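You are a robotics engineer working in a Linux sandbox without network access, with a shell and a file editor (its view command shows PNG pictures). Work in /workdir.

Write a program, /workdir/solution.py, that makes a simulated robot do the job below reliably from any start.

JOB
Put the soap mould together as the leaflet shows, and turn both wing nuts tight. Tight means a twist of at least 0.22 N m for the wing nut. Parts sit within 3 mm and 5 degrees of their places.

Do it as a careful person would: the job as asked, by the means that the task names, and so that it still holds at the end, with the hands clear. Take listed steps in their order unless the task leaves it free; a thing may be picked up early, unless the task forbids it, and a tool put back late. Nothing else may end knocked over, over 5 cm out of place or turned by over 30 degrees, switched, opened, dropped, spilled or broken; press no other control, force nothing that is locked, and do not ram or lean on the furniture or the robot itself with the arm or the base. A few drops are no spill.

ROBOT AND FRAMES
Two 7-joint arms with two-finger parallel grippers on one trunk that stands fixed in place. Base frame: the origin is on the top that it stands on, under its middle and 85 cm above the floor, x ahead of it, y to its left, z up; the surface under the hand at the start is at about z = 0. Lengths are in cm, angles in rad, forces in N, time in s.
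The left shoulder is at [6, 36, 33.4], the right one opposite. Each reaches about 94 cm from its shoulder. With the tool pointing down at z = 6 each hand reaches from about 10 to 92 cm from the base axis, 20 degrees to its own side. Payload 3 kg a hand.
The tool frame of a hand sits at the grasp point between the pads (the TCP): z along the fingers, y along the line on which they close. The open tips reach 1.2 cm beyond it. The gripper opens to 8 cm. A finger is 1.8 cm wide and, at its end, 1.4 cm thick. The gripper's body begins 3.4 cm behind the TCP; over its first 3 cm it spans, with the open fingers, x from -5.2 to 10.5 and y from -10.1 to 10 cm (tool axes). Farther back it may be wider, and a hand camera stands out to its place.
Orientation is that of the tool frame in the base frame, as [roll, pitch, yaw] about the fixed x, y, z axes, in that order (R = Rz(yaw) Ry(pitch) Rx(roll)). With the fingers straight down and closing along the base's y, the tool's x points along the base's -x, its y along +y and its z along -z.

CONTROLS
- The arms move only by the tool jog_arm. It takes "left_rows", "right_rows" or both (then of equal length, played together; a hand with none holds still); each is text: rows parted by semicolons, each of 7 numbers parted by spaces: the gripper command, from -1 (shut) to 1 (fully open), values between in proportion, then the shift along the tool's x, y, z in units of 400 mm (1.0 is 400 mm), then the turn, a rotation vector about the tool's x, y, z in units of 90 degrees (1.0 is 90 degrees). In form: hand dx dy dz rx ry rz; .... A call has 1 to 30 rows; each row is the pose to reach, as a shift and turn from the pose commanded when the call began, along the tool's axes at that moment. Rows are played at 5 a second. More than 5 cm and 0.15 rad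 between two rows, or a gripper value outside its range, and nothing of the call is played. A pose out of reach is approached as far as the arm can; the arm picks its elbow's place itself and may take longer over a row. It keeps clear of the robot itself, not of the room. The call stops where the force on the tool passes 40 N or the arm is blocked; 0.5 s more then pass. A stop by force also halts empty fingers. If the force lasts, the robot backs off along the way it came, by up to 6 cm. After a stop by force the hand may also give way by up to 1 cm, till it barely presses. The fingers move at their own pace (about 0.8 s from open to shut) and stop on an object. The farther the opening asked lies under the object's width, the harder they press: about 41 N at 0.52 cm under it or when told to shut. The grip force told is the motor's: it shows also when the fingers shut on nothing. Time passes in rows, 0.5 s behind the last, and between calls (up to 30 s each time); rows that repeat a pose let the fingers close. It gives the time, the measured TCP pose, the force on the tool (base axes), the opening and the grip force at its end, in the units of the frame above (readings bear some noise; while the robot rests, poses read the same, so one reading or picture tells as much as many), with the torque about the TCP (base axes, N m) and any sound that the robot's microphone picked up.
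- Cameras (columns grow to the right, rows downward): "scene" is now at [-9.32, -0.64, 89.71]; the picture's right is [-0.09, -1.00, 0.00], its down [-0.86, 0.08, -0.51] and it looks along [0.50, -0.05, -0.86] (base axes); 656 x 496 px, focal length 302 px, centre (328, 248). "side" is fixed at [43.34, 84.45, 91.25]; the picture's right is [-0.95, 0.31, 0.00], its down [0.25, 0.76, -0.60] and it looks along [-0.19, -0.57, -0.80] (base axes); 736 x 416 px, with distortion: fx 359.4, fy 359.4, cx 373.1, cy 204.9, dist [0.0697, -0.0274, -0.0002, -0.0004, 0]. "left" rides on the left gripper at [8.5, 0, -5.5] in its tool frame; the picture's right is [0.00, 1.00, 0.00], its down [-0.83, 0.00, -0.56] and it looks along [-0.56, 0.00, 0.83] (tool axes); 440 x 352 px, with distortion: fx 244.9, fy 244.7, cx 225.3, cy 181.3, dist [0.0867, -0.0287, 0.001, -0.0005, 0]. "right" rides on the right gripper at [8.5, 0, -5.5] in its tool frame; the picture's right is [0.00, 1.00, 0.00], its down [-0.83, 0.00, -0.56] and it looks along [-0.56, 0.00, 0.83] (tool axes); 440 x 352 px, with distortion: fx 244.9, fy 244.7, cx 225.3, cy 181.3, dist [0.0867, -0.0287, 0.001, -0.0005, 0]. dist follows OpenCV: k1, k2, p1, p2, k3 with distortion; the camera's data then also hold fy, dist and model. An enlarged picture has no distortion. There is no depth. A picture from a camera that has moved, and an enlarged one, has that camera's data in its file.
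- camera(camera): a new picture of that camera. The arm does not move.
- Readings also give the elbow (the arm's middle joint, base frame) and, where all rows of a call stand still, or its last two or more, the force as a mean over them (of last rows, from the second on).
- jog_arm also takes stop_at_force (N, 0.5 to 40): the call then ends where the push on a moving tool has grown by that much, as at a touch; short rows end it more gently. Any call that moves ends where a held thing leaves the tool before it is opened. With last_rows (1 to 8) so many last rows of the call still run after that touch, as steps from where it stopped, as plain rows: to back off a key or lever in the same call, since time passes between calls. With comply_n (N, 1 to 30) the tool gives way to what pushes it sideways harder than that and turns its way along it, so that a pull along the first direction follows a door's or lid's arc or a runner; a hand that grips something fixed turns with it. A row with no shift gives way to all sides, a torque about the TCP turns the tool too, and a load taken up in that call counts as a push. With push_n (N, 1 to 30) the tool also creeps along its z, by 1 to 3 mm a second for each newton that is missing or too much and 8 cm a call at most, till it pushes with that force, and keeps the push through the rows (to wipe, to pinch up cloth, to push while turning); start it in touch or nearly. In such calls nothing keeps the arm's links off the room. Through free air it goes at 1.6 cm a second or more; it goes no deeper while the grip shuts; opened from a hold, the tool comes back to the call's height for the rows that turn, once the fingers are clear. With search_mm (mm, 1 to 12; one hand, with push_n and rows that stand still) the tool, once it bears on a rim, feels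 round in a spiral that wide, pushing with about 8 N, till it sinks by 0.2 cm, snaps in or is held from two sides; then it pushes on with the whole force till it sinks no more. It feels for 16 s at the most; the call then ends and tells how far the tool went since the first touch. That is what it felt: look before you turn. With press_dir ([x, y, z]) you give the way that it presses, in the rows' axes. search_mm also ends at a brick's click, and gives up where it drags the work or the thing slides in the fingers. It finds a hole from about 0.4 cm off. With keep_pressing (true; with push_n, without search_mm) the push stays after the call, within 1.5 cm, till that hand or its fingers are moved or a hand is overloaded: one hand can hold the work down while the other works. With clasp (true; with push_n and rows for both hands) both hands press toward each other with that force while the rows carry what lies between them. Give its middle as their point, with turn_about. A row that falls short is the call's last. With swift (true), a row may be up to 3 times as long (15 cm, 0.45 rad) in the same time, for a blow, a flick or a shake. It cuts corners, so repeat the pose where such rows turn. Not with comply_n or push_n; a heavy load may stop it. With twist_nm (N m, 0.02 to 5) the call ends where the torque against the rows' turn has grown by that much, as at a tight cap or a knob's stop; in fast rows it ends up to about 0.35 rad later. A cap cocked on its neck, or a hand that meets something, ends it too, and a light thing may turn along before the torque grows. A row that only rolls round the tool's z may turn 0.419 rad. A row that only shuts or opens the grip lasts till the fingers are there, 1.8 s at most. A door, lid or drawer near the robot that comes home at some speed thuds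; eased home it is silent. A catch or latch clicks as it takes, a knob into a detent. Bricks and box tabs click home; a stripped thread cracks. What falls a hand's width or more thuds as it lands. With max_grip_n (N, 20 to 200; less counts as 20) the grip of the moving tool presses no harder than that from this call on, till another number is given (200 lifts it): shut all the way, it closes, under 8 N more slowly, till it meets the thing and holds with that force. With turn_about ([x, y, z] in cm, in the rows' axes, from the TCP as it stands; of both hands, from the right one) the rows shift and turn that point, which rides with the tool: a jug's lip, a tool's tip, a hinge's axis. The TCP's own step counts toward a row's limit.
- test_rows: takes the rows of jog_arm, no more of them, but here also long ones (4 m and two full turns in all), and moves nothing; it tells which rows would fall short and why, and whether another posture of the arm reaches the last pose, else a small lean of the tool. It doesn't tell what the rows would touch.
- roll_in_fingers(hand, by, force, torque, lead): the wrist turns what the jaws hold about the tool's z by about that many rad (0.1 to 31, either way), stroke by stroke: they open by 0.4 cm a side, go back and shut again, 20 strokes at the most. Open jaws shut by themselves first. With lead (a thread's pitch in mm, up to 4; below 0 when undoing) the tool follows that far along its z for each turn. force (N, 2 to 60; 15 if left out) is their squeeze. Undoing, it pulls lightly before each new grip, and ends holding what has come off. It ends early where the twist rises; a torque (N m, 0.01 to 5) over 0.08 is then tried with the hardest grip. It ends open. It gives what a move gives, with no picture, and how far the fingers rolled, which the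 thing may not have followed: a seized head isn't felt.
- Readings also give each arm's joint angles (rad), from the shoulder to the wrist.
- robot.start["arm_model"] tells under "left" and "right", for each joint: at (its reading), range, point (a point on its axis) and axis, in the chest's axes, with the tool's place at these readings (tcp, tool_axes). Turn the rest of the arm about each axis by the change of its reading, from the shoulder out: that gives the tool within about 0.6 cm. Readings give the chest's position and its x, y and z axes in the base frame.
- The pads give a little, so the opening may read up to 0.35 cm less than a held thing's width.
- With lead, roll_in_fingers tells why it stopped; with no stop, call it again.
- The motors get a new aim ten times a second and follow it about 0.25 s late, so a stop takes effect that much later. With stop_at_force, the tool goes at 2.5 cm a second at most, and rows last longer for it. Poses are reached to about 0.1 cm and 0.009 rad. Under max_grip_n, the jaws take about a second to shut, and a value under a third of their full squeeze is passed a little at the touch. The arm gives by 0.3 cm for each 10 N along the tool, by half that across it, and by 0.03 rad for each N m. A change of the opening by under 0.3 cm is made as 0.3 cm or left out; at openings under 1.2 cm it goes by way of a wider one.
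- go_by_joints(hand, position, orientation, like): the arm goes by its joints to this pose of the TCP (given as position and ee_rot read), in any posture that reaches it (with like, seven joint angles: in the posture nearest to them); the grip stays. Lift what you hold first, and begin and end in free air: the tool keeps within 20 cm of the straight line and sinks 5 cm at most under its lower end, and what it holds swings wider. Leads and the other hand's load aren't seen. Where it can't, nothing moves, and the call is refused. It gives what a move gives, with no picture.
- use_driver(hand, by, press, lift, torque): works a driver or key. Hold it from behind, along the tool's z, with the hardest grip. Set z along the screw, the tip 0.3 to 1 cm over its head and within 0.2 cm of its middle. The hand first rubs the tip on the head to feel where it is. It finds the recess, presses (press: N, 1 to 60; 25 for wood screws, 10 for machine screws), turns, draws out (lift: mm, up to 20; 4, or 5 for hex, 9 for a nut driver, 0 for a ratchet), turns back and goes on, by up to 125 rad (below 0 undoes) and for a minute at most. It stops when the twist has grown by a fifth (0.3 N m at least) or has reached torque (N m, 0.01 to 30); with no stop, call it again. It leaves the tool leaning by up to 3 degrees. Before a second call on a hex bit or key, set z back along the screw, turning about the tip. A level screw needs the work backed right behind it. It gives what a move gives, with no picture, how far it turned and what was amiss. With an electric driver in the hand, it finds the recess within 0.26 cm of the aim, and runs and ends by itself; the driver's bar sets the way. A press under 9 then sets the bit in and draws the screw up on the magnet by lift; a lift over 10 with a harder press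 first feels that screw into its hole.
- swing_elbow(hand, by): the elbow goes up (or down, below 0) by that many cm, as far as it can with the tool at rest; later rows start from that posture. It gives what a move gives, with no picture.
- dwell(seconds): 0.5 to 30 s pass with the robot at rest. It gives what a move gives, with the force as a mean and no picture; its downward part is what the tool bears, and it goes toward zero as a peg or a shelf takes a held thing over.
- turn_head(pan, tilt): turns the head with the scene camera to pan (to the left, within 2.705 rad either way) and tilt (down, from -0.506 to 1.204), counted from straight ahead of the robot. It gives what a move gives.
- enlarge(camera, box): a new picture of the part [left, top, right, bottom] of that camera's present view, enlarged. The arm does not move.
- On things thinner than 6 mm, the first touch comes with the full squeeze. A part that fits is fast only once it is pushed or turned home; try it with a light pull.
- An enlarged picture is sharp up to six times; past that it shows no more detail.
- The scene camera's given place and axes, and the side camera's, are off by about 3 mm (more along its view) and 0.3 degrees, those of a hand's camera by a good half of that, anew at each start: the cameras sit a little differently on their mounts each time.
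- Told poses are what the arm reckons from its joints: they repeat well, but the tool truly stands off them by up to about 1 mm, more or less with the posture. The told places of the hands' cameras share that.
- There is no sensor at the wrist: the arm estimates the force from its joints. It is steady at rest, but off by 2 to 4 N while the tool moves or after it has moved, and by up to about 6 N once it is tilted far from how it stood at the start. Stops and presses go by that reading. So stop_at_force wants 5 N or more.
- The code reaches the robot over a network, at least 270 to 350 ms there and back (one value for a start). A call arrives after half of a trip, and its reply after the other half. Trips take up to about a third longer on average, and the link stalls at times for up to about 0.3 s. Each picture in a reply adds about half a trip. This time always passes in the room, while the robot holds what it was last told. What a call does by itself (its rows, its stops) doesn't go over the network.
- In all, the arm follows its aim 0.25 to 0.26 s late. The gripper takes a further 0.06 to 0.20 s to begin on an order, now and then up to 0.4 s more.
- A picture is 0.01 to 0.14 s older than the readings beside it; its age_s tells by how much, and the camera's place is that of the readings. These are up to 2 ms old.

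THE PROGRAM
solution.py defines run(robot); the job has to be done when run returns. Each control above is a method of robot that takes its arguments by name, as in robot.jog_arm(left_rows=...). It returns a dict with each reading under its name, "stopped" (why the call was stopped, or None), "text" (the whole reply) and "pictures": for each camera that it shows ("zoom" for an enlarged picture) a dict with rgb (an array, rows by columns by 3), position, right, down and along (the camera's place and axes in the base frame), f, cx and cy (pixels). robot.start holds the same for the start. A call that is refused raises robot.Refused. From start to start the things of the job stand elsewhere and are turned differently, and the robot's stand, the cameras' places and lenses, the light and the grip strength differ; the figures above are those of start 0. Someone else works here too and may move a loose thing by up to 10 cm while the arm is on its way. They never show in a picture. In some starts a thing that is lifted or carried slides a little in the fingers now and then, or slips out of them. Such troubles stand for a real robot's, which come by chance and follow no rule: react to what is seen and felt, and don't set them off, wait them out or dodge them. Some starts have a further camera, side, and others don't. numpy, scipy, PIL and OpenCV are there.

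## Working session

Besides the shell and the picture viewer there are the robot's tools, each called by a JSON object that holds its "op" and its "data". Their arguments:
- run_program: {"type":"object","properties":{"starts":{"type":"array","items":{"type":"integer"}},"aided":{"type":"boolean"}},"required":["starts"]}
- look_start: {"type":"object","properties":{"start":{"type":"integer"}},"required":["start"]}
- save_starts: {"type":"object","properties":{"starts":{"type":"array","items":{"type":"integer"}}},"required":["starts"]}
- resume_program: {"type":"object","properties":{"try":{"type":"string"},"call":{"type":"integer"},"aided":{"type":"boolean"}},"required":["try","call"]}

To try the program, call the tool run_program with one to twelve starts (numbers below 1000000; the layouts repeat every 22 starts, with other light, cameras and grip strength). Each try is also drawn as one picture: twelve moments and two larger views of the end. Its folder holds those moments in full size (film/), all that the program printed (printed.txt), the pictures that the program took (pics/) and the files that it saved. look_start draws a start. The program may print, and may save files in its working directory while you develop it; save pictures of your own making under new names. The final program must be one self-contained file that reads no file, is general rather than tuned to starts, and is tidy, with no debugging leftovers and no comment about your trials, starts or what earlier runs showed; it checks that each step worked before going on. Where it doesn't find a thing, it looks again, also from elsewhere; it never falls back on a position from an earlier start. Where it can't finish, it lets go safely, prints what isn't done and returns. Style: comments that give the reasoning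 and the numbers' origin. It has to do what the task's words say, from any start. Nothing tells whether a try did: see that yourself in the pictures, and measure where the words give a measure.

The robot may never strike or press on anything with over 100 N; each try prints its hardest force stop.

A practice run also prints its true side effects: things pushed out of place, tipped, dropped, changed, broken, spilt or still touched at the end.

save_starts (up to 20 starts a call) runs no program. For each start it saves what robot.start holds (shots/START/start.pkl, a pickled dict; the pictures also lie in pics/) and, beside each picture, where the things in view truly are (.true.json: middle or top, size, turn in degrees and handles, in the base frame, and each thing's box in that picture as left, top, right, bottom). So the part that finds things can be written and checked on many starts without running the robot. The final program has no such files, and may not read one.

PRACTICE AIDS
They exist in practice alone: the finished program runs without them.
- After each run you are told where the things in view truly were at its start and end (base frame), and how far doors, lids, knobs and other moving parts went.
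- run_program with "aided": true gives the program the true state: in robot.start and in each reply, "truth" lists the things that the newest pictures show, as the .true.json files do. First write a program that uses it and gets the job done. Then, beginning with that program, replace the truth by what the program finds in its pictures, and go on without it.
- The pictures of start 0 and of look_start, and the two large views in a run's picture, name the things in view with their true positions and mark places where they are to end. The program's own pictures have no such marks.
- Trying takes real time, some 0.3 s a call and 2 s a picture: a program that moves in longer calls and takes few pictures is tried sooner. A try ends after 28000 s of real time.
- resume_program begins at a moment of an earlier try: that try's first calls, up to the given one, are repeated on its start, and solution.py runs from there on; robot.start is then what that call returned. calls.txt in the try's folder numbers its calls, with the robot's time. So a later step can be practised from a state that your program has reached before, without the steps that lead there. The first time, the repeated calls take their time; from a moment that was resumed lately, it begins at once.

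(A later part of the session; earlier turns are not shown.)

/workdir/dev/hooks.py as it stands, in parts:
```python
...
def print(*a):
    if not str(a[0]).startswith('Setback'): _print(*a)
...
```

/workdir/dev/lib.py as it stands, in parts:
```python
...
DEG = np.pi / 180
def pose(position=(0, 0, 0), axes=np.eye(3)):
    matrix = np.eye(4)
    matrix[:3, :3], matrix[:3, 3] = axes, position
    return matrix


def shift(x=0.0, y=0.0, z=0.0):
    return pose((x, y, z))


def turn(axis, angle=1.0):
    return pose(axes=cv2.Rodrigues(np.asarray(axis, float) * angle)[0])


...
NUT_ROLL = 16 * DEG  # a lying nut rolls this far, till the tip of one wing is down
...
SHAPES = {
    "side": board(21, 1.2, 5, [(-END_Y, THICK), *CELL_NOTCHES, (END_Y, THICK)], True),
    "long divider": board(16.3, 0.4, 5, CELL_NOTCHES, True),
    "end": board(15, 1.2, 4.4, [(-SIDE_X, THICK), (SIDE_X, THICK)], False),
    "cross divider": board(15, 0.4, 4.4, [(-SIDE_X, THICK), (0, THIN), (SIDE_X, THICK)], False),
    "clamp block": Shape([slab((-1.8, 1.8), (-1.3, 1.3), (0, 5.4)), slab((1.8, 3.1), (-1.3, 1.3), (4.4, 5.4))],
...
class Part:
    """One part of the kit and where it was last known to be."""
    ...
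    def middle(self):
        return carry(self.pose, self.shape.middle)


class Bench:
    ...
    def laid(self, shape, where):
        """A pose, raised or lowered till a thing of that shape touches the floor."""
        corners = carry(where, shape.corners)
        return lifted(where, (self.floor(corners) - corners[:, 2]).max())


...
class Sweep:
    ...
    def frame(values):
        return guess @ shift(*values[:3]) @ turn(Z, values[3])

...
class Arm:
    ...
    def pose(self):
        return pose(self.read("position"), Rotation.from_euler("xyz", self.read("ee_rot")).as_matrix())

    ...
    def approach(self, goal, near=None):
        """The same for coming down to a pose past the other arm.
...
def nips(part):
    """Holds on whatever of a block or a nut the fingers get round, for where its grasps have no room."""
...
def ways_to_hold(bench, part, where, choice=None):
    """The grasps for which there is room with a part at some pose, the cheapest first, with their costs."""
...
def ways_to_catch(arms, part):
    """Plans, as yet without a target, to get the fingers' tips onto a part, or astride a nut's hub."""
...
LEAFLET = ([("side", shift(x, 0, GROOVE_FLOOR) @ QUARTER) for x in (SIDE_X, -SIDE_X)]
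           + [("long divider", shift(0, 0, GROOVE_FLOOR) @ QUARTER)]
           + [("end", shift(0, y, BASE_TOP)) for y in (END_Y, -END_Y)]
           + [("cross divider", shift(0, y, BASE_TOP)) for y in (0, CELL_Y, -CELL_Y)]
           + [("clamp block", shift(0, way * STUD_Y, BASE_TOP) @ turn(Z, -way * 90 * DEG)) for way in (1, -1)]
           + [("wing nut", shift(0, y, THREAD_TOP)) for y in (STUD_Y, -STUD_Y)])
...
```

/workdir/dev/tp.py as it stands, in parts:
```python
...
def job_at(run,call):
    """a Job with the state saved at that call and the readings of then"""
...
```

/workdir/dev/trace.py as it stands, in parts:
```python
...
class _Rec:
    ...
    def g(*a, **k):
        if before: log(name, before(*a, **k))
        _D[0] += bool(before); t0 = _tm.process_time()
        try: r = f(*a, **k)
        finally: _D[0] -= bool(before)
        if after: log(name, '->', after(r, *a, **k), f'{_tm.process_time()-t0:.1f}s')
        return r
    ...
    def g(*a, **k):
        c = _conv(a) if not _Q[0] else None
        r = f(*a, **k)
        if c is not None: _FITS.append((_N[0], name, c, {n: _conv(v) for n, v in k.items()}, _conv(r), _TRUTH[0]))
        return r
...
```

```bash
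cd /workdir && cat dev/x_drag.py; sed -n '/^RESUMES/,$p' dev/trace.py; cat > dev/g32.py <<'E'
"""share of nuts in the band at the edge of reach for which a hold in reach exists"""
from tp import *
import sys,time
job=job_at('066_start232',44); b=job.bench; rng=np.random.default_rng(int(sys.argv[1]))
cases=[(31.75,3.1,16.9,-29.7,-1*DEG,r) for r in (NUT_ROLL,-NUT_ROLL)][int(sys.argv[1]):][:1]
for _ in range(14):
    k=rng.integers(4)
    fx,fy,x,y=[(31.75,3.1,rng.uniform(14,26),rng.uniform(-31.5,-29)),(36.7,-1.8,*(lambda u:(12+7*u,-25.5-6*u-rng.uniform(0,2.5)))(rng.random())),(31.75,3.1,rng.uniform(9.5,13.5),rng.uniform(-4,4)),(36.7,-1.8,rng.uniform(21,29),rng.uniform(-36,-34))][k]
    cases.append((fx,fy,x,y,rng.uniform(-3.14,3.14),rng.choice([NUT_ROLL,-NUT_ROLL])))
def reach(part,choice):
    ways=ways_to_hold(b,part,part.pose,choice)
    return next(('%.1f'%c for c,g in ways[:300] if any(a.approach(part.pose@g.tool)[1]<np.inf for a in job.arms)),'-')
for fx,fy,x,y,yaw,roll in cases:
    b.frame=shift(fx,fy)@turn(Z,-0.5*DEG); b.parts=[]
    for kind,seat in LEAFLET[:10]:
        p=Part(kind,b.frame@seat); p.seat=seat; b.parts.append(p)
    sh=SHAPES['wing nut']; nut=Part('wing nut',b.laid(sh,shift(x,y,1)@turn(Z,yaw)@turn(X,90*DEG)@turn(Z,roll)@pose(-sh.middle))); b.parts.append(nut)
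    t=time.time(); N=nips(nut); r=[reach(nut,None),reach(nut,N)]
    off=[g._replace(tool=g.tool@shift(y=s*(w-g.width)/2),width=w,cost=g.cost+(w-g.width)) for g in N for s in (1,-1) for w in (5.2,7.2) if w>g.width+1]
    r+=[reach(nut,off),len(ways_to_catch(job.arms,nut))]
    print(fx,fy,'%.1f %.1f z%.1f yaw %.0f'%(x,y,nut.middle[2],yaw/DEG),r,len(N),len(off),'%.0fs'%(time.time()-t),flush=True)
E
(dev/py dev/g32.py 0 > /tmp/a1.txt &  dev/py dev/g32.py 1 > /tmp/a2.txt; wait); cat /tmp/a1.txt /tmp/a2.txt
```

```text
_n_drag = [0]; _drag0 = drag; _resc0 = plan_rescue
def drag(plan):
    _drag0(plan); _n_drag[0] += 1
def plan_rescue(*a): return _resc0(*a) if _n_drag[0] >= 1 else None
RESUMES = []
def log(*a):
    _LOG.append(f"{_N[0]:4d} {_T[0]:6.1f} " + "  " * _D[0] + " ".join(str(x) for x in a))
class _Rec:
    def __init__(s, r): s._r = r; s.start = r.start; s.Refused = r.Refused
    def __getattr__(s, name):
        def call(**k):
            try: rep = getattr(s._r, name)(**k)
            except s.Refused as e:
                log('REFUSED', name, e); _TAPE.append((name, k, str(e))); raise
            _N[0] += 1; _T[0] = rep.get('t', _T[0])
            if rep.get('truth'): _TRUTH[0] = rep['truth']
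            c = dict(rep)
            if c.get('pictures'): c['pictures'] = {n: dict(p, rgb=cv2.imencode('.png', np.ascontiguousarray(p['rgb']))[1]) for n, p in c['pictures'].items()}
            _TAPE.append((name, k, c))
            if name not in ('enlarge', 'camera', 'test_rows'):
                side = k.get('hand') or ('left' if 'left_rows' in k else 'right')
                o = {a: (np.round(b, 2).tolist() if not isinstance(b, str) else b) for a, b in k.items() if a not in ('left_rows', 'right_rows', 'hand', 'position', 'orientation', 'like')}
                extra = [l for l in rep['text'].split('\n') if any(w in l.lower() for w in ('sound', 'microphone', 'felt', 'sank', 'search'))]
                log('.', name[:3], side[0], np.array(rep[side + '_position']), 'F', np.array(rep[side + '_wrist_force']), 'M', np.array(rep[side + '_torque']), 'w', rep[side + '_gripper_width'], o or '', (rep['stopped'] or '')[:90].replace('the force on the tool changed by as much as was asked','TOUCH'), extra or '')
            return rep
        return call
def _p(T):
    J = _JOB[0]
    if J is not None and J.bench.frame is not None: T = inv(J.bench.frame) @ T
    return f"{T[:3,3]} r{Rotation.from_matrix(T[:3,:3]).as_euler('xyz',degrees=True).round(1)}"
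def _wrap(name, before=None, after=None, owner=None):
    f = getattr(owner, name) if owner else globals()[name]
    def g(*a, **k):
        if before: log(name, before(*a, **k))
        _D[0] += bool(before); t0 = _tm.process_time()
        try: r = f(*a, **k)
        finally: _D[0] -= bool(before)
        if after: log(name, '->', after(r, *a, **k), f'{_tm.process_time()-t0:.1f}s')
        return r
    setattr(owner, name, g) if owner else globals().__setitem__(name, g)
def _tl(T): return round(np.arctan2(T[2, 0], -T[2, 2]) / DEG)
def _plan(p, *a, **k):
    if p is None: return 'NONE'
    return f"{p.arm.side} {p.part.kind} c{p.cost:.1f} at{p.grasp.tool[:3,3]} w{p.grasp.width:.2f} tilt {_tl(p.part.pose@p.grasp.tool)}->{_tl(p.target@p.grasp.tool)} from {_p(p.part.pose)} to {_p(p.target)}"
def _state(job):
    return _pk.dumps(dict(frame=job.bench.frame, parts=[{k: v for k, v in p.__dict__.items() if k != 'shape'} for p in job.bench.parts],
        arms={a.side: dict(mount=a.mount, wood=a.wood, aim=a.aim, opening=a.opening) for a in job.arms}))
def _restore(job, s):
    s = _pk.loads(s); job.bench.frame = s['frame']; job.bench.parts = []
    for d in s['parts']:
        p = Part(d['kind'], d['pose']); p.__dict__.update(d); job.bench.parts.append(p)
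    for a in job.arms: a.__dict__.update(s['arms'][a.side])
def _mark(job, *a):
    if not any(arm.held for arm in job.arms): _STATES[_N[0]] = _state(job)
    return 'STATE ' + ' '.join(x if isinstance(x, str) else getattr(x, 'kind', None) or str(x[:3, 3]) for x in a)
_FITS = []; _PICS = {}; _KEEP = []; _SEATS = {}
def _conv(x):
    if isinstance(x, Picture):
        if not hasattr(x, 'no'): x.no = len(_PICS); _PICS[x.no] = cv2.imencode('.jpg', x.rgb.round().astype(np.uint8), [cv2.IMWRITE_JPEG_QUALITY, 98, cv2.IMWRITE_JPEG_SAMPLING_FACTOR, cv2.IMWRITE_JPEG_SAMPLING_FACTOR_444])[1]
        return dict(PIC=x.no, v={k: (v if k != 'fingers' else [f for _, f in v]) for k, v in x.__dict__.items() if k != 'rgb'})
    if isinstance(x, Shape):
        return dict(SHAPE=([n for n in SHAPES if SHAPES[n] is x] + [n for n, v in globals().items() if v is x] + [_SEATS.get(id(x))])[0])
    if isinstance(x, Bench): return dict(BENCH=(x.frame, x.stand, [{k: v for k, v in p.__dict__.items() if k != 'shape'} for p in x.parts]))
    if isinstance(x, (list, tuple)): return [_conv(y) for y in x]
    return x
def _record(name):
    f = globals()[name]
    def g(*a, **k):
        c = _conv(a) if not _Q[0] else None
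        r = f(*a, **k)
        if c is not None: _FITS.append((_N[0], name, c, {n: _conv(v) for n, v in k.items()}, _conv(r), _TRUTH[0]))
        return r
    globals()[name] = g
_assembly = assembly
def assembly(seats):
    s = _assembly(seats); _SEATS[id(s)] = seats; return s
#HOOKS
_run = run
def run(robot):
    _TAPE.append(('start', {}, robot.start))
    init = Job.__init__; RESUME = min(RESUMES, key=lambda r: abs(r[2] - robot.start.get('t', 0))) if RESUMES and robot.start.get('t', 1) > 0.5 else None
    if robot.start.get('t', 0) > 0.5:
        robot.start['pictures'] = {c: robot.camera(camera=c)['pictures'][c] for c in ('left', 'right')}
    if RESUME:
        RESUME = (RESUME[0] + 2,) + RESUME[1:]
    def _init(job, r):
        init(job, r); _JOB[0] = job
        if RESUME:
            _N[0] = RESUME[0]; _restore(job, _b64.b64decode(RESUME[1])); job.survey = lambda: None
    Job.__init__ = _init
    try: _run(_Rec(robot))
    except Exception: log(_tb.format_exc()); print(_tb.format_exc()[-600:])
    finally:
        open('log.txt', 'w').write('\n'.join(_LOG) + '\n')
        _pk.dump(dict(tape=_TAPE, states=_STATES, fits=_FITS, pics=_PICS, resume=RESUME), open('tape.pkl', 'wb'))
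        print('calls', _N[0], 't', _T[0], 'cpu', round(_tm.process_time()), 'MB', __import__('resource').getrusage(0).ru_maxrss // 1024)
31.75 3.1 16.9 -29.7 z0.8 yaw -1 ['-', '-', '-', 0] 10394 41576 8s
36.7 -1.8 26.8 -34.9 z0.8 yaw 157 ['-', '1.3', '3.0', 5] 10373 41492 6s
36.7 -1.8 12.2 -27.5 z0.8 yaw -28 ['-', '-', '8.8', 0] 10429 41716 9s
36.7 -1.8 16.5 -30.9 z0.8 yaw 54 ['-', '-', '6.5', 0] 10326 41304 8s
36.7 -1.8 28.1 -34.1 z0.8 yaw -51 ['-', '1.0', '3.3', 6] 10405 41620 6s
31.75 3.1 13.1 -2.2 z0.8 yaw 120 ['-', '2.8', '6.7', 12] 10368 41472 5s
36.7 -1.8 12.4 -26.7 z0.8 yaw -161 ['-', '2.9', '6.4', 0] 10349 41396 8s
31.75 3.1 12.2 -2.4 z0.8 yaw -142 ['-', '3.5', '5.9', 20] 10378 41512 5s
31.75 3.1 11.2 1.0 z0.8 yaw -14 ['-', '3.5', '7.5', 10] 10418 41672 6s
36.7 -1.8 28.5 -35.8 z0.8 yaw 82 ['-', '2.1', '5.7', 4] 10363 41452 6s
36.7 -1.8 28.8 -34.2 z0.8 yaw 116 ['-', '2.4', '3.9', 5] 10359 41436 5s
31.75 3.1 16.8 -29.5 z0.8 yaw 83 ['-', '-', '6.2', 0] 10371 41484 7s
31.75 3.1 14.3 -29.7 z0.8 yaw -156 ['-', '-', '10.8', 0] 10419 41676 8s
31.75 3.1 10.5 3.1 z0.8 yaw -76 ['-', '3.3', '6.6', 15] 10393 41572 5s
36.7 -1.8 26.0 -34.1 z0.8 yaw -47 ['5.1', '2.3', '3.4', 0] 10300 41200 5s
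31.75 3.1 16.9 -29.7 z0.8 yaw -1 ['-', '-', '-', 0] 10371 41484 8s
36.7 -1.8 18.6 -32.0 z0.8 yaw -170 ['-', '3.5', '5.8', 2] 10420 41680 7s
36.7 -1.8 24.2 -35.6 z0.8 yaw -86 ['-', '-', '6.3', 0] 10372 41488 6s
31.75 3.1 17.4 -30.3 z0.8 yaw 169 ['-', '-', '10.1', 0] 10350 41400 8s
36.7 -1.8 17.4 -31.7 z0.8 yaw -157 ['-', '5.0', '5.4', 1] 10371 41484 8s
36.7 -1.8 13.8 -29.2 z0.8 yaw 115 ['-', '-', '-', 0] 10420 41680 8s
31.75 3.1 23.4 -31.0 z0.8 yaw -10 ['-', '5.3', '9.9', 0] 10366 41464 7s
31.75 3.1 10.6 -2.3 z0.8 yaw 167 ['-', '3.5', '7.5', 13] 10312 41248 5s
36.7 -1.8 28.4 -34.3 z0.8 yaw 139 ['-', '1.8', '4.5', 6] 10362 41448 6s
31.75 3.1 16.9 -29.6 z0.8 yaw -66 ['-', '-', '6.9', 0] 10410 41640 7s
31.75 3.1 16.1 -30.5 z0.8 yaw 81 ['-', '-', '-', 0] 10336 41344 8s
31.75 3.1 10.9 0.3 z0.8 yaw -92 ['-', '4.5', '6.3', 18] 10333 41332 5s
31.75 3.1 14.9 -30.9 z0.8 yaw -16 ['-', '-', '-', 0] 10393 41572 8s
31.75 3.1 24.1 -29.7 z0.8 yaw -67 ['-', '2.6', '4.7', 1] 10418 41672 6s
31.75 3.1 12.5 0.8 z0.8 yaw 0 ['-', '3.3', '5.7', 10] 10364 41456 5s
```

```bash
cd /workdir && cmp solution.py dev/solution_071.py && wc -l solution.py dev/src/*.py && grep -n "def nips" -A40 dev/src/60_plans.py && cat dev/g32.py
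```

```text
  2404 solution.py
    24 dev/src/00_head.py
    78 dev/src/10_geometry.py
   194 dev/src/20_shapes.py
   116 dev/src/25_bench.py
   161 dev/src/30_vision.py
   243 dev/src/35_search.py
   107 dev/src/40_chain.py
   292 dev/src/50_arm.py
   125 dev/src/55_eyes.py
   453 dev/src/60_plans.py
   344 dev/src/70_hands.py
   267 dev/src/80_job.py
  4808 total
80:def nips(part):
81-    """Holds on whatever of a block or a nut the fingers get round, for where its grasps have no room."""
82-    points = carry(part.pose, np.r_[part.shape.points, part.shape.spots])
83-    foot, found = np.r_[part.middle[:2], points[:, 2].min()], []
84-    # The lowest edge of the tips is beside the part's middle, from just off the floor to over a rack's bar.
85-    places = list(itertools.product(np.arange(-8, 9) * 0.3, [0], (0.1, 0.6, 1.1, 1.6)))
86-    for heading, tilt in itertools.product(np.arange(48) * 7.5 * DEG, np.arange(-30, 61, 10) * DEG):
87-        tools = np.array([from_above(point, heading, tilt) for point in foot + carry(turn(Z, heading), places)])
88-        tools = tools @ shift(0.9 * np.sign(tilt), 0, -1.2)
89-        x, y, z = ((points - tools[:, None, :3, 3]) @ tools[0, :3, :3]).transpose(2, 0, 1)
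90-        # How far each point lies inside the outline of the pads, at the end of their way down and on it.
91-        depths = [np.minimum(0.9 - np.abs(x - height * tools[0, 2, 0]), 1.2 - z + height * tools[0, 2, 2])
92-                  for height in (0, 0.7, 1.4)]
93-        (low, high), (inner_low, inner_high) = (
94-            (np.where(inside, y, 9).min(1), np.where(inside, y, -9).max(1))
95-            for inside in (np.max(depths, 0) > -0.15, depths[0] > 0.15))
96-        # A part that widens toward the pads' rim would be squeezed out.
97-        flare, bite = np.maximum(high - inner_high, inner_low - low), depths[0].max(1)
98-        for k in np.flatnonzero((flare < 0.45) & (bite > 0.3) & (high - low < 7)):
99-            found.append(Grasp(inv(part.pose) @ tools[k] @ shift(y=(low[k] + high[k]) / 2), round(high[k] - low[k], 1),
100-                               8 * flare[k] + 3 * (0.9 - bite[k]), firm=False, sure=False))
101-    return found
102-
103-
104-def crowding(obstacles, tools, widths):
105-    """What it costs to come down to these tool poses with open fingers; inf where the hand would touch."""
106-    opened = {width: hand_boxes(opening_for(width)) for width in set(widths)}
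107-    hands = np.array(tools)[:, None] @ np.array([opened[width] for width in widths])
108-    fingers, body = np.full((2, len(hands)), 2.0)
109-    for height in (0, 1.5, 3, 5):
110-        free = (fingers > 0.04) & (body > 0.3)
111-        for room, boxes in ((fingers, hands[free, :6]), (body, hands[free, 6:])):
112-            room[free] = np.minimum(room[free], clearance(lifted(boxes, height), obstacles, 2))
113-    cost = 3 * np.maximum(0, 0.5 - fingers) + np.maximum(0, 1.5 - body)
114-    return np.where((fingers > 0.04) & (body > 0.3), cost, np.inf)
115-
116-
117-def slant(tool, where):
118-    """How far a tool in a part's frame is from pointing down, in units of 35 degrees: the tilt of its camera."""
119-    return np.arccos(np.clip(-(where[..., 2, :3] * tool[..., :3, 2]).sum(-1), -1, 1)) / (35 * DEG)
120-
"""share of nuts in the band at the edge of reach for which a hold in reach exists"""
from tp import *
import sys,time
job=job_at('066_start232',44); b=job.bench; rng=np.random.default_rng(int(sys.argv[1]))
cases=[(31.75,3.1,16.9,-29.7,-1*DEG,r) for r in (NUT_ROLL,-NUT_ROLL)][int(sys.argv[1]):][:1]
for _ in range(14):
    k=rng.integers(4)
    fx,fy,x,y=[(31.75,3.1,rng.uniform(14,26),rng.uniform(-31.5,-29)),(36.7,-1.8,*(lambda u:(12+7*u,-25.5-6*u-rng.uniform(0,2.5)))(rng.random())),(31.75,3.1,rng.uniform(9.5,13.5),rng.uniform(-4,4)),(36.7,-1.8,rng.uniform(21,29),rng.uniform(-36,-34))][k]
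    cases.append((fx,fy,x,y,rng.uniform(-3.14,3.14),rng.choice([NUT_ROLL,-NUT_ROLL])))
def reach(part,choice):
    ways=ways_to_hold(b,part,part.pose,choice)
    return next(('%.1f'%c for c,g in ways[:300] if any(a.approach(part.pose@g.tool)[1]<np.inf for a in job.arms)),'-')
for fx,fy,x,y,yaw,roll in cases:
    b.frame=shift(fx,fy)@turn(Z,-0.5*DEG); b.parts=[]
    for kind,seat in LEAFLET[:10]:
        p=Part(kind,b.frame@seat); p.seat=seat; b.parts.append(p)
    sh=SHAPES['wing nut']; nut=Part('wing nut',b.laid(sh,shift(x,y,1)@turn(Z,yaw)@turn(X,90*DEG)@turn(Z,roll)@pose(-sh.middle))); b.parts.append(nut)
    t=time.time(); N=nips(nut); r=[reach(nut,None),reach(nut,N)]
    off=[g._replace(tool=g.tool@shift(y=s*(w-g.width)/2),width=w,cost=g.cost+(w-g.width)) for g in N for s in (1,-1) for w in (5.2,7.2) if w>g.width+1]
    r+=[reach(nut,off),len(ways_to_catch(job.arms,nut))]
    print(fx,fy,'%.1f %.1f z%.1f yaw %.0f'%(x,y,nut.middle[2],yaw/DEG),r,len(N),len(off),'%.0fs'%(time.time()-t),flush=True)
```

```bash
cd /workdir && cat dev/src/60_plans.py
```

```text
# ----------------------------------------------------------------------------
# Choosing how to take a part
# ----------------------------------------------------------------------------

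# tool: the tool's pose in the part's frame. firm: whether the hold stands the push into a seat.
# under: the side of the part that has to be on the floor as the fingers close, if that matters.
# sure: whether the part stays as it lies when they close, or may turn between them.
Grasp = collections.namedtuple("Grasp", "tool width cost firm under sure", defaults=(0, 0, True, 0 * Z, True))
Plan = collections.namedtuple("Plan", "arm part grasp target cost")
# Costs are in no unit: about 1 for each thing that is a little tight or awkward.
STOPOVER = 2  # the cost of setting a part down and taking it up again
AWKWARD = 9  # a way into the seat that costs more is weighed against a stopover
STEEPEST = 1.8  # a hand leans by 60 degrees at the most


def opening_for(width):
    """4 mm to spare on each side. Under 1.2 cm the jaws would go by way of a wider opening."""
    return max(width + 0.8, 1.25)


@functools.cache
def grasps(kind):
    """The ways to hold a kind of part."""
    shape, found = SHAPES[kind], []
    (length, thickness, height), all_round = shape.high - shape.low, range(-180, 180, 10)

    def add(point, closing, straight, width, tilts, cost=0.0, pads=((0, 0),), firm=True, under=0 * Z):
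        """Fingers along `straight`, or tilted about the line of closing. `point` lies at one of
        `pads`, which are places on the pad: along the tool's x and z."""
        for tilt, side, (aside, ahead) in itertools.product(tilts, (1, -1), pads):
            tool = tool_pose(point, side * closing, carry(turn(closing, tilt * DEG), straight))
            found.append(Grasp(tool @ shift(-aside, 0, -ahead), width, cost + abs(aside) + ahead ** 2, firm, under))

    if kind == "wing nut":
        # The wings' tips give a hold that leaves the hole free, however the nut lies.
        add((0, 0, 1.8), X, -Z, 4.1, all_round,
            pads=list(itertools.product((0, -0.35, 0.35, -0.7, 0.7), (0.15, 0.45, 0.7))))
        # Once it has rolled, the lower tip is 4 mm over the floor. Only level fingers get down to
        # that, and they catch it with the lowest corner of a pad.
        for roll, way in itertools.product((NUT_ROLL, -NUT_ROLL), (1, -1)):
            level, down = carry(turn(Z, roll), [X, way * Y])
            add(1.87 * Z + 0.4 * down, level, down, 4.05, range(-50, 51, 10), 1,
                [(0, 0.9), (0.45, 0.95), (-0.45, 0.95), (0.66, 0.96), (-0.66, 0.96)], firm=False, under=down)
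        # Upside down it stands on its wings' tips, which only the very ends of the pads get down to.
        add((0, 0, 1.8), X, Z, 4.1, range(-50, 51, 10), 1,
            [(0, 1.1), (0.45, 1.1), (-0.45, 1.1), (0.75, 1.1), (-0.75, 1.1)], firm=False)
        # To move it only: across the hub, or with one finger under the hub and one between the wings.
        add((0, 0, 0.6), Y, -Z, 1.6, all_round, 1, [(0, 0.7), (0, 0.95)], firm=False)
        add((0, 0, 0.73), Z, Y, 1.46, all_round, 1, [(0, ahead) for ahead in (0.5, 0.8, 1.05, 1.25, 1.45)], firm=False)
    elif kind == "clamp block":
        for level, (closing, width) in itertools.product((1.1, 2.7, 4.5), ((Y, 2.6), (X, 3.6))):
            add((0, 0, level), closing, -Z, width, all_round, pads=((0, 0), (0, 0.6), (0, 1.1)))
        add((0.65, 0, 4.9), X, -Z, 4.9, all_round, 0.3, pads=((0, 0), (0, 0.4)))
    else:
        # The pads lie between the notches: on a whole tooth, and in the mould within a cell
        # or, half off the board's end, outside the sides.
        places = (2.1, 6.4) if kind in ("side", "long divider") else (2.7, 3.3, 7.55)
        for place, way in itertools.product(places, (1, -1)):
            cost = 0.15 * place + (place > 7)
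            for depth in (0.35, 0.05):
                add((way * place, 0, height - depth), Y, -Z, thickness, range(-45, 46, 15), cost + 0.35 - depth)
            add((way * place, 0, 0.35), Y, Z, thickness, range(-45, 46, 15), cost)
            for face in (1, -1):
                # A flat board is taken by its edges, with the tips short of what it lies on.
                add((way * place, face * (thickness / 2 - 1.3), height / 2), Z, face * Y, height, [0], cost,
                    [(0, ahead) for ahead in (0, 0.3, 0.85) if ahead < thickness - 0.3])
        if kind in ("end", "cross divider"):
            for place in (-6.3, -5, 5, 6.3):  # to move it only: in the mould, the sides are there
                add((place, 0, height - 0.35), Y, -Z, thickness, range(-45, 46, 15), 4)
        if kind != "side":
            # Their tops are plain or thin: only an end in the camera's view tells if they slide in the fingers.
            ends = [(length / 2, 0, height), (-length / 2, 0, height)]
            for k, grasp in enumerate(found):
                local = carry(inv(grasp.tool @ CAMERA), ends)
                found[k] = grasp._replace(cost=grasp.cost + 3 * (np.abs(local[:, 1] / local[:, 2]).min() > 0.6))
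    hands = np.array([grasp.tool @ hand_boxes(opening_for(grasp.width)) for grasp in found])
    return [grasp for grasp, room in zip(found, clearance(hands, shape.boxes)) if room > 0.1]


def nips(part):
    """Holds on whatever of a block or a nut the fingers get round, for where its grasps have no room."""
    points = carry(part.pose, np.r_[part.shape.points, part.shape.spots])
    foot, found = np.r_[part.middle[:2], points[:, 2].min()], []
    # The lowest edge of the tips is beside the part's middle, from just off the floor to over a rack's bar.
    places = list(itertools.product(np.arange(-8, 9) * 0.3, [0], (0.1, 0.6, 1.1, 1.6)))
    for heading, tilt in itertools.product(np.arange(48) * 7.5 * DEG, np.arange(-30, 61, 10) * DEG):
        tools = np.array([from_above(point, heading, tilt) for point in foot + carry(turn(Z, heading), places)])
        tools = tools @ shift(0.9 * np.sign(tilt), 0, -1.2)
        x, y, z = ((points - tools[:, None, :3, 3]) @ tools[0, :3, :3]).transpose(2, 0, 1)
        # How far each point lies inside the outline of the pads, at the end of their way down and on it.
        depths = [np.minimum(0.9 - np.abs(x - height * tools[0, 2, 0]), 1.2 - z + height * tools[0, 2, 2])
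                  for height in (0, 0.7, 1.4)]
        (low, high), (inner_low, inner_high) = (
            (np.where(inside, y, 9).min(1), np.where(inside, y, -9).max(1))
            for inside in (np.max(depths, 0) > -0.15, depths[0] > 0.15))
        # A part that widens toward the pads' rim would be squeezed out.
        flare, bite = np.maximum(high - inner_high, inner_low - low), depths[0].max(1)
        for k in np.flatnonzero((flare < 0.45) & (bite > 0.3) & (high - low < 7)):
            found.append(Grasp(inv(part.pose) @ tools[k] @ shift(y=(low[k] + high[k]) / 2), round(high[k] - low[k], 1),
                               8 * flare[k] + 3 * (0.9 - bite[k]), firm=False, sure=False))
    return found


def crowding(obstacles, tools, widths):
    """What it costs to come down to these tool poses with open fingers; inf where the hand would touch."""
    opened = {width: hand_boxes(opening_for(width)) for width in set(widths)}
    hands = np.array(tools)[:, None] @ np.array([opened[width] for width in widths])
    fingers, body = np.full((2, len(hands)), 2.0)
    for height in (0, 1.5, 3, 5):
        free = (fingers > 0.04) & (body > 0.3)
        for room, boxes in ((fingers, hands[free, :6]), (body, hands[free, 6:])):
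            room[free] = np.minimum(room[free], clearance(lifted(boxes, height), obstacles, 2))
    cost = 3 * np.maximum(0, 0.5 - fingers) + np.maximum(0, 1.5 - body)
    return np.where((fingers > 0.04) & (body > 0.3), cost, np.inf)


def slant(tool, where):
    """How far a tool in a part's frame is from pointing down, in units of 35 degrees: the tilt of its camera."""
    return np.arccos(np.clip(-(where[..., 2, :3] * tool[..., :3, 2]).sum(-1), -1, 1)) / (35 * DEG)


def suits(grasp, where):
    """Whether a part at some pose lies as a grasp needs it to, within 14 degrees."""
    return -where[2, :3] @ grasp.under >= 0.97 * grasp.under @ grasp.under


def ways_to_hold(bench, part, where, choice=None):
    """The grasps for which there is room with a part at some pose, the cheapest first, with their costs."""
    choice = [grasp for grasp in (grasps(part.kind) if choice is None else choice)
              if suits(grasp, where) and slant(grasp.tool, where) < 2]
    if not choice:
        return []
    costs = crowding(bench.boxes((part,)), [where @ grasp.tool for grasp in choice], [grasp.width for grasp in choice])
    costs += [grasp.cost + 0.5 * slant(grasp.tool, where) for grasp in choice]
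    return [(costs[k], choice[k]) for k in costs.argsort() if costs[k] < np.inf]


def cheapest(plans):
    return min(filter(None, plans), key=lambda plan: plan.cost, default=None)


def plan_move(arms, part, targets, steepest, choice=None):
    """The easiest way for one arm to take a part to one of `targets`, pairs of cost and pose; or None."""
    bench, ways = arms[0].bench, ways_to_hold(arms[0].bench, part, part.pose, choice)
    if not ways or not targets:
        return None
    obstacles, reaches = bench.boxes((part,)), {}
    tools, poses = np.array([grasp.tool for _, grasp in ways]), np.array([where for _, where in targets])
    slants = slant(tools[:, None], poses)
    # The loose holds on a nut will do to set it on the floor, but not on its stud.
    allowed = (slants < steepest) & np.logical_or.outer([grasp.firm for _, grasp in ways], poses[:, 2, 3] < BASE_TOP)
    costs = np.where(allowed, slants, np.inf) + np.add.outer([way[0] for way in ways], [each[0] for each in targets])
    pairs = np.transpose(np.unravel_index(costs.argsort(axis=None)[:np.isfinite(costs).sum()], costs.shape))
    best, tried = Plan(None, part, None, None, np.inf), 0
    for first in range(0, len(pairs), 300):
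        way, target = pairs[first:first + 300].T
        if costs[way[0], target[0]] > best.cost or tried > 500:
            break
        batch = costs[way, target] + crowding(obstacles, poses[target] @ tools[way], [ways[k][1].width for k in way])
        for k, arm in itertools.product(batch.argsort()[:40], arms):
            grasp, where = ways[way[k]][1], poses[target[k]]
            cost = batch[k] + 0.5 * (arm is not arms[0])  # changing arms takes two long moves
            if cost + 0.3 < best.cost:
                if (arm, way[k]) not in reaches:
                    reaches[arm, way[k]] = arm.approach(part.pose @ grasp.tool)
                joints, strain = reaches[arm, way[k]]
                if cost + strain < best.cost:
                    tried += 1
                    cost += strain + arm.approach(where @ grasp.tool, joints)[1]
                    best = cheapest([best, Plan(arm, part, grasp, where, cost)])
    return best if best.arm else None


def seat_poses(bench, kind, seat):
    """The poses of a part that count as being in its seat."""
    count = {"clamp block": 1, "wing nut": 12}.get(kind, 2)
    return [(0, bench.frame @ seat @ turn(Z, 2 * np.pi * k / count)) for k in range(count)]


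def free_spots(bench, part):
    """Places where a block or a nut has a level floor to itself: between the robot and the base, and in the racks."""
    spots = carry(bench.frame, list(itertools.product((-23, -20, -13, -10, -3.5), range(-27, 25, 6), [0])))
    spots[:, 2] = bench.floor(spots)
    pad = box(*[(-0.45 * part.shape.size, 0.45 * part.shape.size)] * 2, (0.3, 5))
    return [spot for spot in spots if clearance(pose(spot) @ pad[None], bench.boxes((part,))) > 0.1
            and (bench.floor(carry(pose(spot) @ pad, CUBE.corners)) == spot[2]).all()]


@functools.cache
def ways_to_lie(kind):
    """Poses in which to let go of a block or a nut on the floor, what they cost, and which of them each settles in."""
    if kind == "clamp block":
        ways = [(turn(axis, 90 * DEG), 0, 0) for axis in (0 * X, X, -X, -Y)]
    else:
        # Let go up to 30 degrees off upright, a nut rocks onto its foot: it topples only from 43 on.
        ways = [(turn(X, lean * 10 * DEG) @ turn(Z, roll), (lean / 1.8) ** 2, -lean)
                for roll in (0, NUT_ROLL, -NUT_ROLL) for lean in range(-3, 4)]
        # From up to 116 degrees it falls back onto its side. At 123 it rests on its hub's rim and its wings' tips.
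        ways += [(turn(axis, lean * DEG) @ turn(Z, roll), cost, step) for axis in (X, -X) for lean, roll, cost, step in
                 ((90, NUT_ROLL, 0, 0), (90, -NUT_ROLL, 0, 0), (90, 0, 1, -1), (105, 0, 2, -2),
                  (123, 0, 1, 0), (140, 0, 3, -1))]
    poses, costs, steps = map(np.array, zip(*ways))
    poses = poses @ pose(-SHAPES[kind].middle)
    poses[:, 2, 3] -= [carry(where, SHAPES[kind].corners)[:, 2].min() for where in poses]
    return poses, costs, np.arange(len(ways)) + steps


def bearings(tools):
    """The heading, in twelfths of a turn, and the tilt, in tens of degrees, of tools that close level."""
    return (np.round(np.arctan2(-tools[:, 0, 1], tools[:, 1, 1]) / (30 * DEG)).astype(int) % 12,
            np.round(np.arctan2(tools[:, 2, 0], -tools[:, 2, 2]) / (10 * DEG)).astype(int))


@functools.cache
def rough_reach(arm, point, heading, tilt):
    return arm.approach(from_above(point, heading * 30 * DEG, tilt * 10 * DEG))[1]


def stopovers(arms, part, seat):
    """Poses in which to set a block or a nut down, each with the cost of the best way on into the seat.

    The costs are worked out backward from the seat, for hand poses rounded to a lattice.
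    """
    bench, held = arms[0].bench, grasps(part.kind)
    obstacles, spots = bench.boxes((part,)), free_spots(bench, part)
    tools, widths, efforts, firm, *_ = map(np.array, zip(*held))
    lies, lie_costs, settles = ways_to_lie(part.kind)

    def holds(poses, obstacles):
        """Which grasps have room at which of these poses, the tools there, and the costs."""
        placed, slants = poses[:, None] @ tools, slant(tools, poses[:, None])
        which, grasp = np.nonzero((np.abs(placed[..., 2, 1]) < 0.1) & (slants < STEEPEST))
        free = crowding(obstacles, placed[which, grasp], widths[grasp]) < np.inf
        which, grasp = which[free], grasp[free]
        return which, grasp, placed[which, grasp], slants[which, grasp] + efforts[grasp] / 2

    # For each arm and grasp: the cost of finishing with the part in that hand.
    finish = np.full((len(arms), len(held)), np.inf)
    _, grasp, placed, costs = holds(np.array([where for _, where in seat_poses(bench, part.kind, seat)]), obstacles)
    for row, arm in zip(finish, arms):
        point = tuple(placed[:, :3, 3].mean(0).round())
        np.minimum.at(row, grasp, costs + [rough_reach(arm, point, *bearing) for bearing in zip(*bearings(placed))])
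    finish[:, ~firm] = np.inf

    # For each arm, spot, yaw of the part and hold on the floor: the cost of having the hand there.
    lie, grasp, placed, costs = holds(lies, box((-40, 40), (-40, 40), (-9, 0))[None])
    headings, tilts = bearings(placed)
    stances, stance = np.unique(np.c_[tilts, np.ceil(4 * placed[:, 2, 3]) / 4], axis=0, return_inverse=True)
    lattice = list(itertools.product(spots, range(12), stances))
    crowded = crowding(obstacles, [from_above(spot + height * Z, heading * 30 * DEG, tilt * 10 * DEG)
                                   for spot, heading, (tilt, height) in lattice], [2] * len(lattice))
    table = np.array([[cost + rough_reach(arm, tuple(spot + 2 * Z), heading, tilt) if cost < np.inf else cost
                       for cost, (spot, heading, (tilt, _)) in zip(crowded, lattice)] for arm in arms])
    hand = table.reshape(len(arms), len(spots), 12, -1)[:, :, (np.arange(12)[:, None] + headings) % 12, stance] + costs
    unsuited = np.where([suits(held[k], lies[m]) for k, m in zip(grasp, lie)], 0, np.inf)

    # A part that topples in a rack is hard to get at again.
    in_pit = clearance(np.array([pose(spot) @ CUBE.boxes for spot in spots]), bench.frame @ PITS) < 0
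    for _ in range(3):  # to stand it up, to lay it where that can be done, and to tip it if it is upside down
        onward = np.full((len(lies), 12, len(spots)), np.inf)
        np.minimum.at(onward, lie, (hand + unsuited + finish[:, None, None, grasp]).min(0).T)
        onward = onward[settles].T + lie_costs + STOPOVER + 2 * in_pit[:, None, None]
        np.minimum.at(finish.T, grasp, (hand + onward[:, :, lie]).min((1, 2)).T)
    return [(onward[k, yaw, m], pose(spots[k]) @ turn(Z, yaw * 30 * DEG) @ lies[m])
            for k, yaw, m in np.argwhere(onward < np.inf)]


def plan_fit(arms, part, seat):
    """Straight into the seat. With a board the hand leans by under 35 degrees, so its camera sees the way in."""
    return plan_move(arms, part, seat_poses(arms[0].bench, part.kind, seat), 1 if part.is_board else STEEPEST)


def settled(part, where):
    """The pose in which a block or a nut comes to rest when it is let go on the floor."""
    lies, _, settles = ways_to_lie(part.kind)
    lie = (lies[:, 2, :3] @ where[2, :3]).argmax()
    ground = where @ inv(lies[lie])
    return pose(ground[:3, 3]) @ turn(Z, yaw_of(ground)) @ lies[settles[lie]]


def at_rest(bench, part, where):
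    """A measured pose, set right if the part lies on the floor: the pictures are up to 3 mm and 5 degrees off."""
    if part.is_board and abs(where[2, 2]) > 0.9:
        return where  # it stands, and the slots of the racks are 3 mm over the floor
    for ideal in [where] if part.is_board else [settled(part, where), where]:
        laid = bench.laid(part.shape, ideal)
        if np.less(gap(laid, where), (0.35, 6 * DEG)).all():
            return laid
    return where


def with_carry(part, targets):
    """Adds the cost of the way to each target: a part is better not carried far."""
    return [(cost + 0.03 * np.linalg.norm(where[:3, 3] - part.middle), where) for cost, where in targets]


def plan_detour(arms, part, seat):
    """To a place from which a block or a nut goes on better, and not to one where it has been. Or None."""
    targets, unwanted = stopovers(arms, part, seat), part.visited + [part.pose]
    for _ in range(8):
        targets = [(cost, where) for cost, where in targets
                   if all(np.greater(gap(where, each), (3, 0.4)).any() for each in unwanted)]
        plan = plan_move(arms, part, with_carry(part, targets), STEEPEST)
        if plan is None:
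            return None
        # The lattice is rough: make sure of the move after this one.
        promised = next(cost for cost, where in targets if np.array_equal(where, plan.target))
        now, part.pose = part.pose, settled(part, plan.target)
        onward = plan_move(arms, part, seat_poses(arms[0].bench, part.kind, seat)
                           + [target for target in targets if target[0] < promised - STOPOVER], STEEPEST)
        part.pose = now
        if onward and onward.cost < promised + 3:
            return plan
        unwanted = [plan.target]
    return None


def plan_rescue(arms, part, seat):
    """To nip a block or a nut anyhow, and set it down in the open with the same side up. Or None."""
    bench, lie = arms[0].bench, settled(part, part.pose)
    in_reach = (nip for _, nip in ways_to_hold(bench, part, part.pose, nips(part))[:2000]
                if any(arm.approach(part.pose @ nip.tool)[1] < np.inf for arm in arms))
    targets = [(cost, bench.laid(part.shape, where @ inv(lie) @ part.pose))
               for cost, where in stopovers(arms, part, seat) if where[2, :3] @ lie[2, :3] > 0.999]
    return plan_move(arms, part, with_carry(part, targets), STEEPEST, list(itertools.islice(in_reach, 80)))


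def handiness(arms, part, where):
    """From 0 to 1: how well hands get at a part that is left on the floor at some pose."""
    bench, poses = arms[0].bench, [where]
    if part.kind == "wing nut" and abs(where[2, 2]) < 0.7:  # on its side, it may roll either way
        level = tool_pose(carry(where, part.shape.middle), Z, where[:3, 2] * (1, 1, 0))
        poses = [level @ turn(Z, roll) @ pose(-part.shape.middle) for roll in (NUT_ROLL, -NUT_ROLL)]
    counts = []
    for where in (bench.laid(part.shape, each) for each in poses):
        tools = np.reshape([where @ grasp.tool for _, grasp in ways_to_hold(bench, part, where)], (-1, 4, 4))
        stances = {(tuple(tool[:3, 3].round()), *bearing) for tool, *bearing in zip(tools, *bearings(tools))}
        ways = {stance[1:] for stance in stances if any(rough_reach(arm, *stance) < 4 for arm in arms)}
        counts.append(min(len(ways), 4))
    return np.sqrt(counts).mean() / 2


def ways_to_catch(arms, part):
    """Plans, as yet without a target, to get the fingers' tips onto a part, or astride a nut's hub."""
    spots = carry(part.pose, part.shape.spots)
    aside = np.linalg.norm((spots - part.middle)[:, :2], axis=1)
    # Fingers flat on a part hold it no better than the board does; a wedged hub, 2 cm across its corners, is safer.
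    holds = [(np.r_[part.middle[:2], spots[aside < aside.min() + 1, 2].max()], 0, 5)]
    holds += [(carry(part.pose, 0.6 * Z), 2, 0)] if part.kind == "wing nut" else []
    # The raised wing of a lying nut gives way by 6 mm.
    obstacles, plans = np.concatenate([arms[0].bench.boxes((part,)), lifted(part.boxes, -0.6)]), []
    for point, width, effort in holds:
        # The lower edge of the tips is 3 mm over the point. Astride, they close across the hub to within 33 degrees.
        tools = np.array([from_above(point + 0.3 * Z, heading * 30 * DEG, tilt * 10 * DEG) @ shift(tilt / 5, 0, -1.2)
                          for heading in range(12) for tilt in range(-5, 6)])
        tools = tools[np.abs(tools[:, :3, 1] @ part.pose[:3, 2]) < 0.55] if width else tools
        costs = crowding(obstacles, tools, [width] * len(tools)) + effort + np.abs(bearings(tools)[1]) / 2
        found = [Plan(arm, part, Grasp(inv(part.pose) @ tool, width), None, cost + arm.approach(tool)[1])
                 for tool, cost in zip(tools, costs) if cost < np.inf for arm in arms]
        plans += sorted((plan for plan in found if plan.cost < np.inf), key=lambda plan: plan.cost)[:16]
    return plans


def plan_drag(arms, part):
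    """For a part that no grasp gets at: how to catch it, and where to draw it, out into the open. Or None."""
    bench, corners, starts, plans = arms[0].bench, carry(part.pose, part.shape.corners), ways_to_catch(arms, part), []
    if not starts:
        return None
    obstacles, bottom = bench.boxes((part,)), corners[:, 2].min()
    tools = np.array([part.pose @ start.grasp.tool for start in starts])
    stances = list(zip(*bearings(tools)))

    def room(move):
        """How far the moved part is from the things that rise above what it lies on."""
        rising = obstacles[:, 2, 3] + np.abs(obstacles[:, 2, :3]).sum(1) > bottom + move[2] + 0.3
        return clearance(pose(move) @ part.boxes, obstacles[rising], 1.5)

    for length, bearing in itertools.product((3, 6, 10), np.arange(12) * 30 * DEG):
        move = carry(turn(Z, bearing), length * X)
        if min(room(share * move) for share in spread(length, 0.7)) < min(room(0 * move), 0.2) - 0.05:
            continue
        crowded = np.max([crowding(obstacles, pose(share * move) @ tools, [start.grasp.width for start in starts])
                          for share in (*spread(length, 2.5), 1)], 0)
        move[2] = min(0, bench.floor(corners + move).min() - bottom)
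        target, end = pose(move) @ part.pose, tuple((part.middle + move + Z).round())
        plan = cheapest(start._replace(target=target, cost=start.cost + more + rough_reach(start.arm, end, *stance))
                        for start, stance, more in zip(starts, stances, crowded) if more < np.inf)
        if plan and plan.cost < np.inf:
            # Best is where it can be taken; next best, on toward the open ground beside the racks.
            to_go = min(np.linalg.norm(carry(bench.frame, (-15, y, 0)) - part.middle - move) for y in (-19, 19))
            been = sum(gap(target, each)[0] < 2 for each in part.visited)
            plans.append(plan._replace(cost=plan.cost + 0.1 * length + 0.3 * to_go + 3 * been
                                       - 2 * room(move) - 12 * handiness(arms, part, target)))
    return cheapest(plans)


def meetings(giver, given, taken):
    """Poses in the air for a part that two hands hold by these grasps, each wrist on its own side."""
    wrists = np.array([carry(grasp.tool, -20 * Z) for grasp in (given, taken)])
    middle = (given.tool[:3, 3] + taken.tool[:3, 3]) / 2
    leftward = unit(wrists[0] - wrists[1]) * np.sign(giver.chain.shoulder[1])
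    upward = np.cross(np.cross(leftward, wrists.mean(0) - middle + (0.1, 0.2, 0.3)), leftward)
    return [shift(x, 0, z) @ turn(Z, yaw * DEG) @ turn(Y, lean * DEG) @ inv(tool_pose(middle, leftward, upward))
            for lean, (x, z), yaw in itertools.product((0, -30), ((33, 26), (38, 36)), (0, 25, -25))]


def plan_handover(arms, part, seat):
    """Two plans for a board or a block: one arm holds it out, the other takes it on into the seat. Or None."""
    bench = arms[0].bench

    def within_reach(arm, where):
        ways = ((cost + arm.approach(where @ grasp.tool)[1], grasp) for cost, grasp in ways_to_hold(bench, part, where))
        return [Plan(arm, part, grasp, where, cost)
                for cost, grasp in itertools.islice((way for way in ways if way[0] < np.inf), 30)]

    pairs = [pair for giver, taker in (arms, arms[::-1]) for pair in itertools.product(
        within_reach(giver, part.pose),
        [plan for _, where in seat_poses(bench, part.kind, seat) for plan in within_reach(taker, where)])]
    for give, receive in sorted(pairs, key=lambda pair: pair[0].cost + pair[1].cost):
        # Each hand comes or goes along its fingers, and the robot keeps 2 cm between them.
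        hands = [plan.grasp.tool @ np.array([shift(z=-back) for back in (0, 3, 6)])[:, None]
                 @ hand_boxes(opening_for(plan.grasp.width) + 1) for plan in (give, receive)]
        if min(clearance(hands[0], hands[1][0]).min(), clearance(hands[1], hands[0][0]).min()) < 2.2:
            continue
        for meeting in meetings(give.arm, give.grasp, receive.grasp):
            arms_there, strain = [], 0
            for plan, hand in zip((give, receive), hands):
                tool = meeting @ plan.grasp.tool
                joints, cost = plan.arm.posture(tool, None, tool @ shift(z=-6))
                strain += cost + 9 * (clearance(meeting @ hand, bench.boxes((part,))).min() < 2)
                if strain > 2:
                    break
                arms_there.append(np.concatenate([plan.arm.chain.limbs(joints)[0], meeting @ hand[0]]))
            else:
                if clearance(*arms_there) > 2.2:
                    return give._replace(target=meeting), receive
    return None


def plan_aside(arms, part, seat):
    """Out of the way: a board into its rack, anything else onto the floor. One plan, the two of a handover, or None."""
    if not part.is_board:
        plan = plan_detour(arms, part, seat) or plan_rescue(arms, part, seat)
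        return plan and [plan]
    bench = arms[0].bench
    others = np.concatenate([other.boxes for other in bench.parts if other is not part])
    slots = [slot for kind, slot in SLOTS
             if kind == part.kind and clearance(bench.frame @ slot @ part.shape.boxes, others) > 0.3]
    if plan := cheapest(plan_fit(arms, part, slot) for slot in slots):
        return [plan]
    return next(filter(None, (plan_handover(arms, part, slot) for slot in slots)), None)
```

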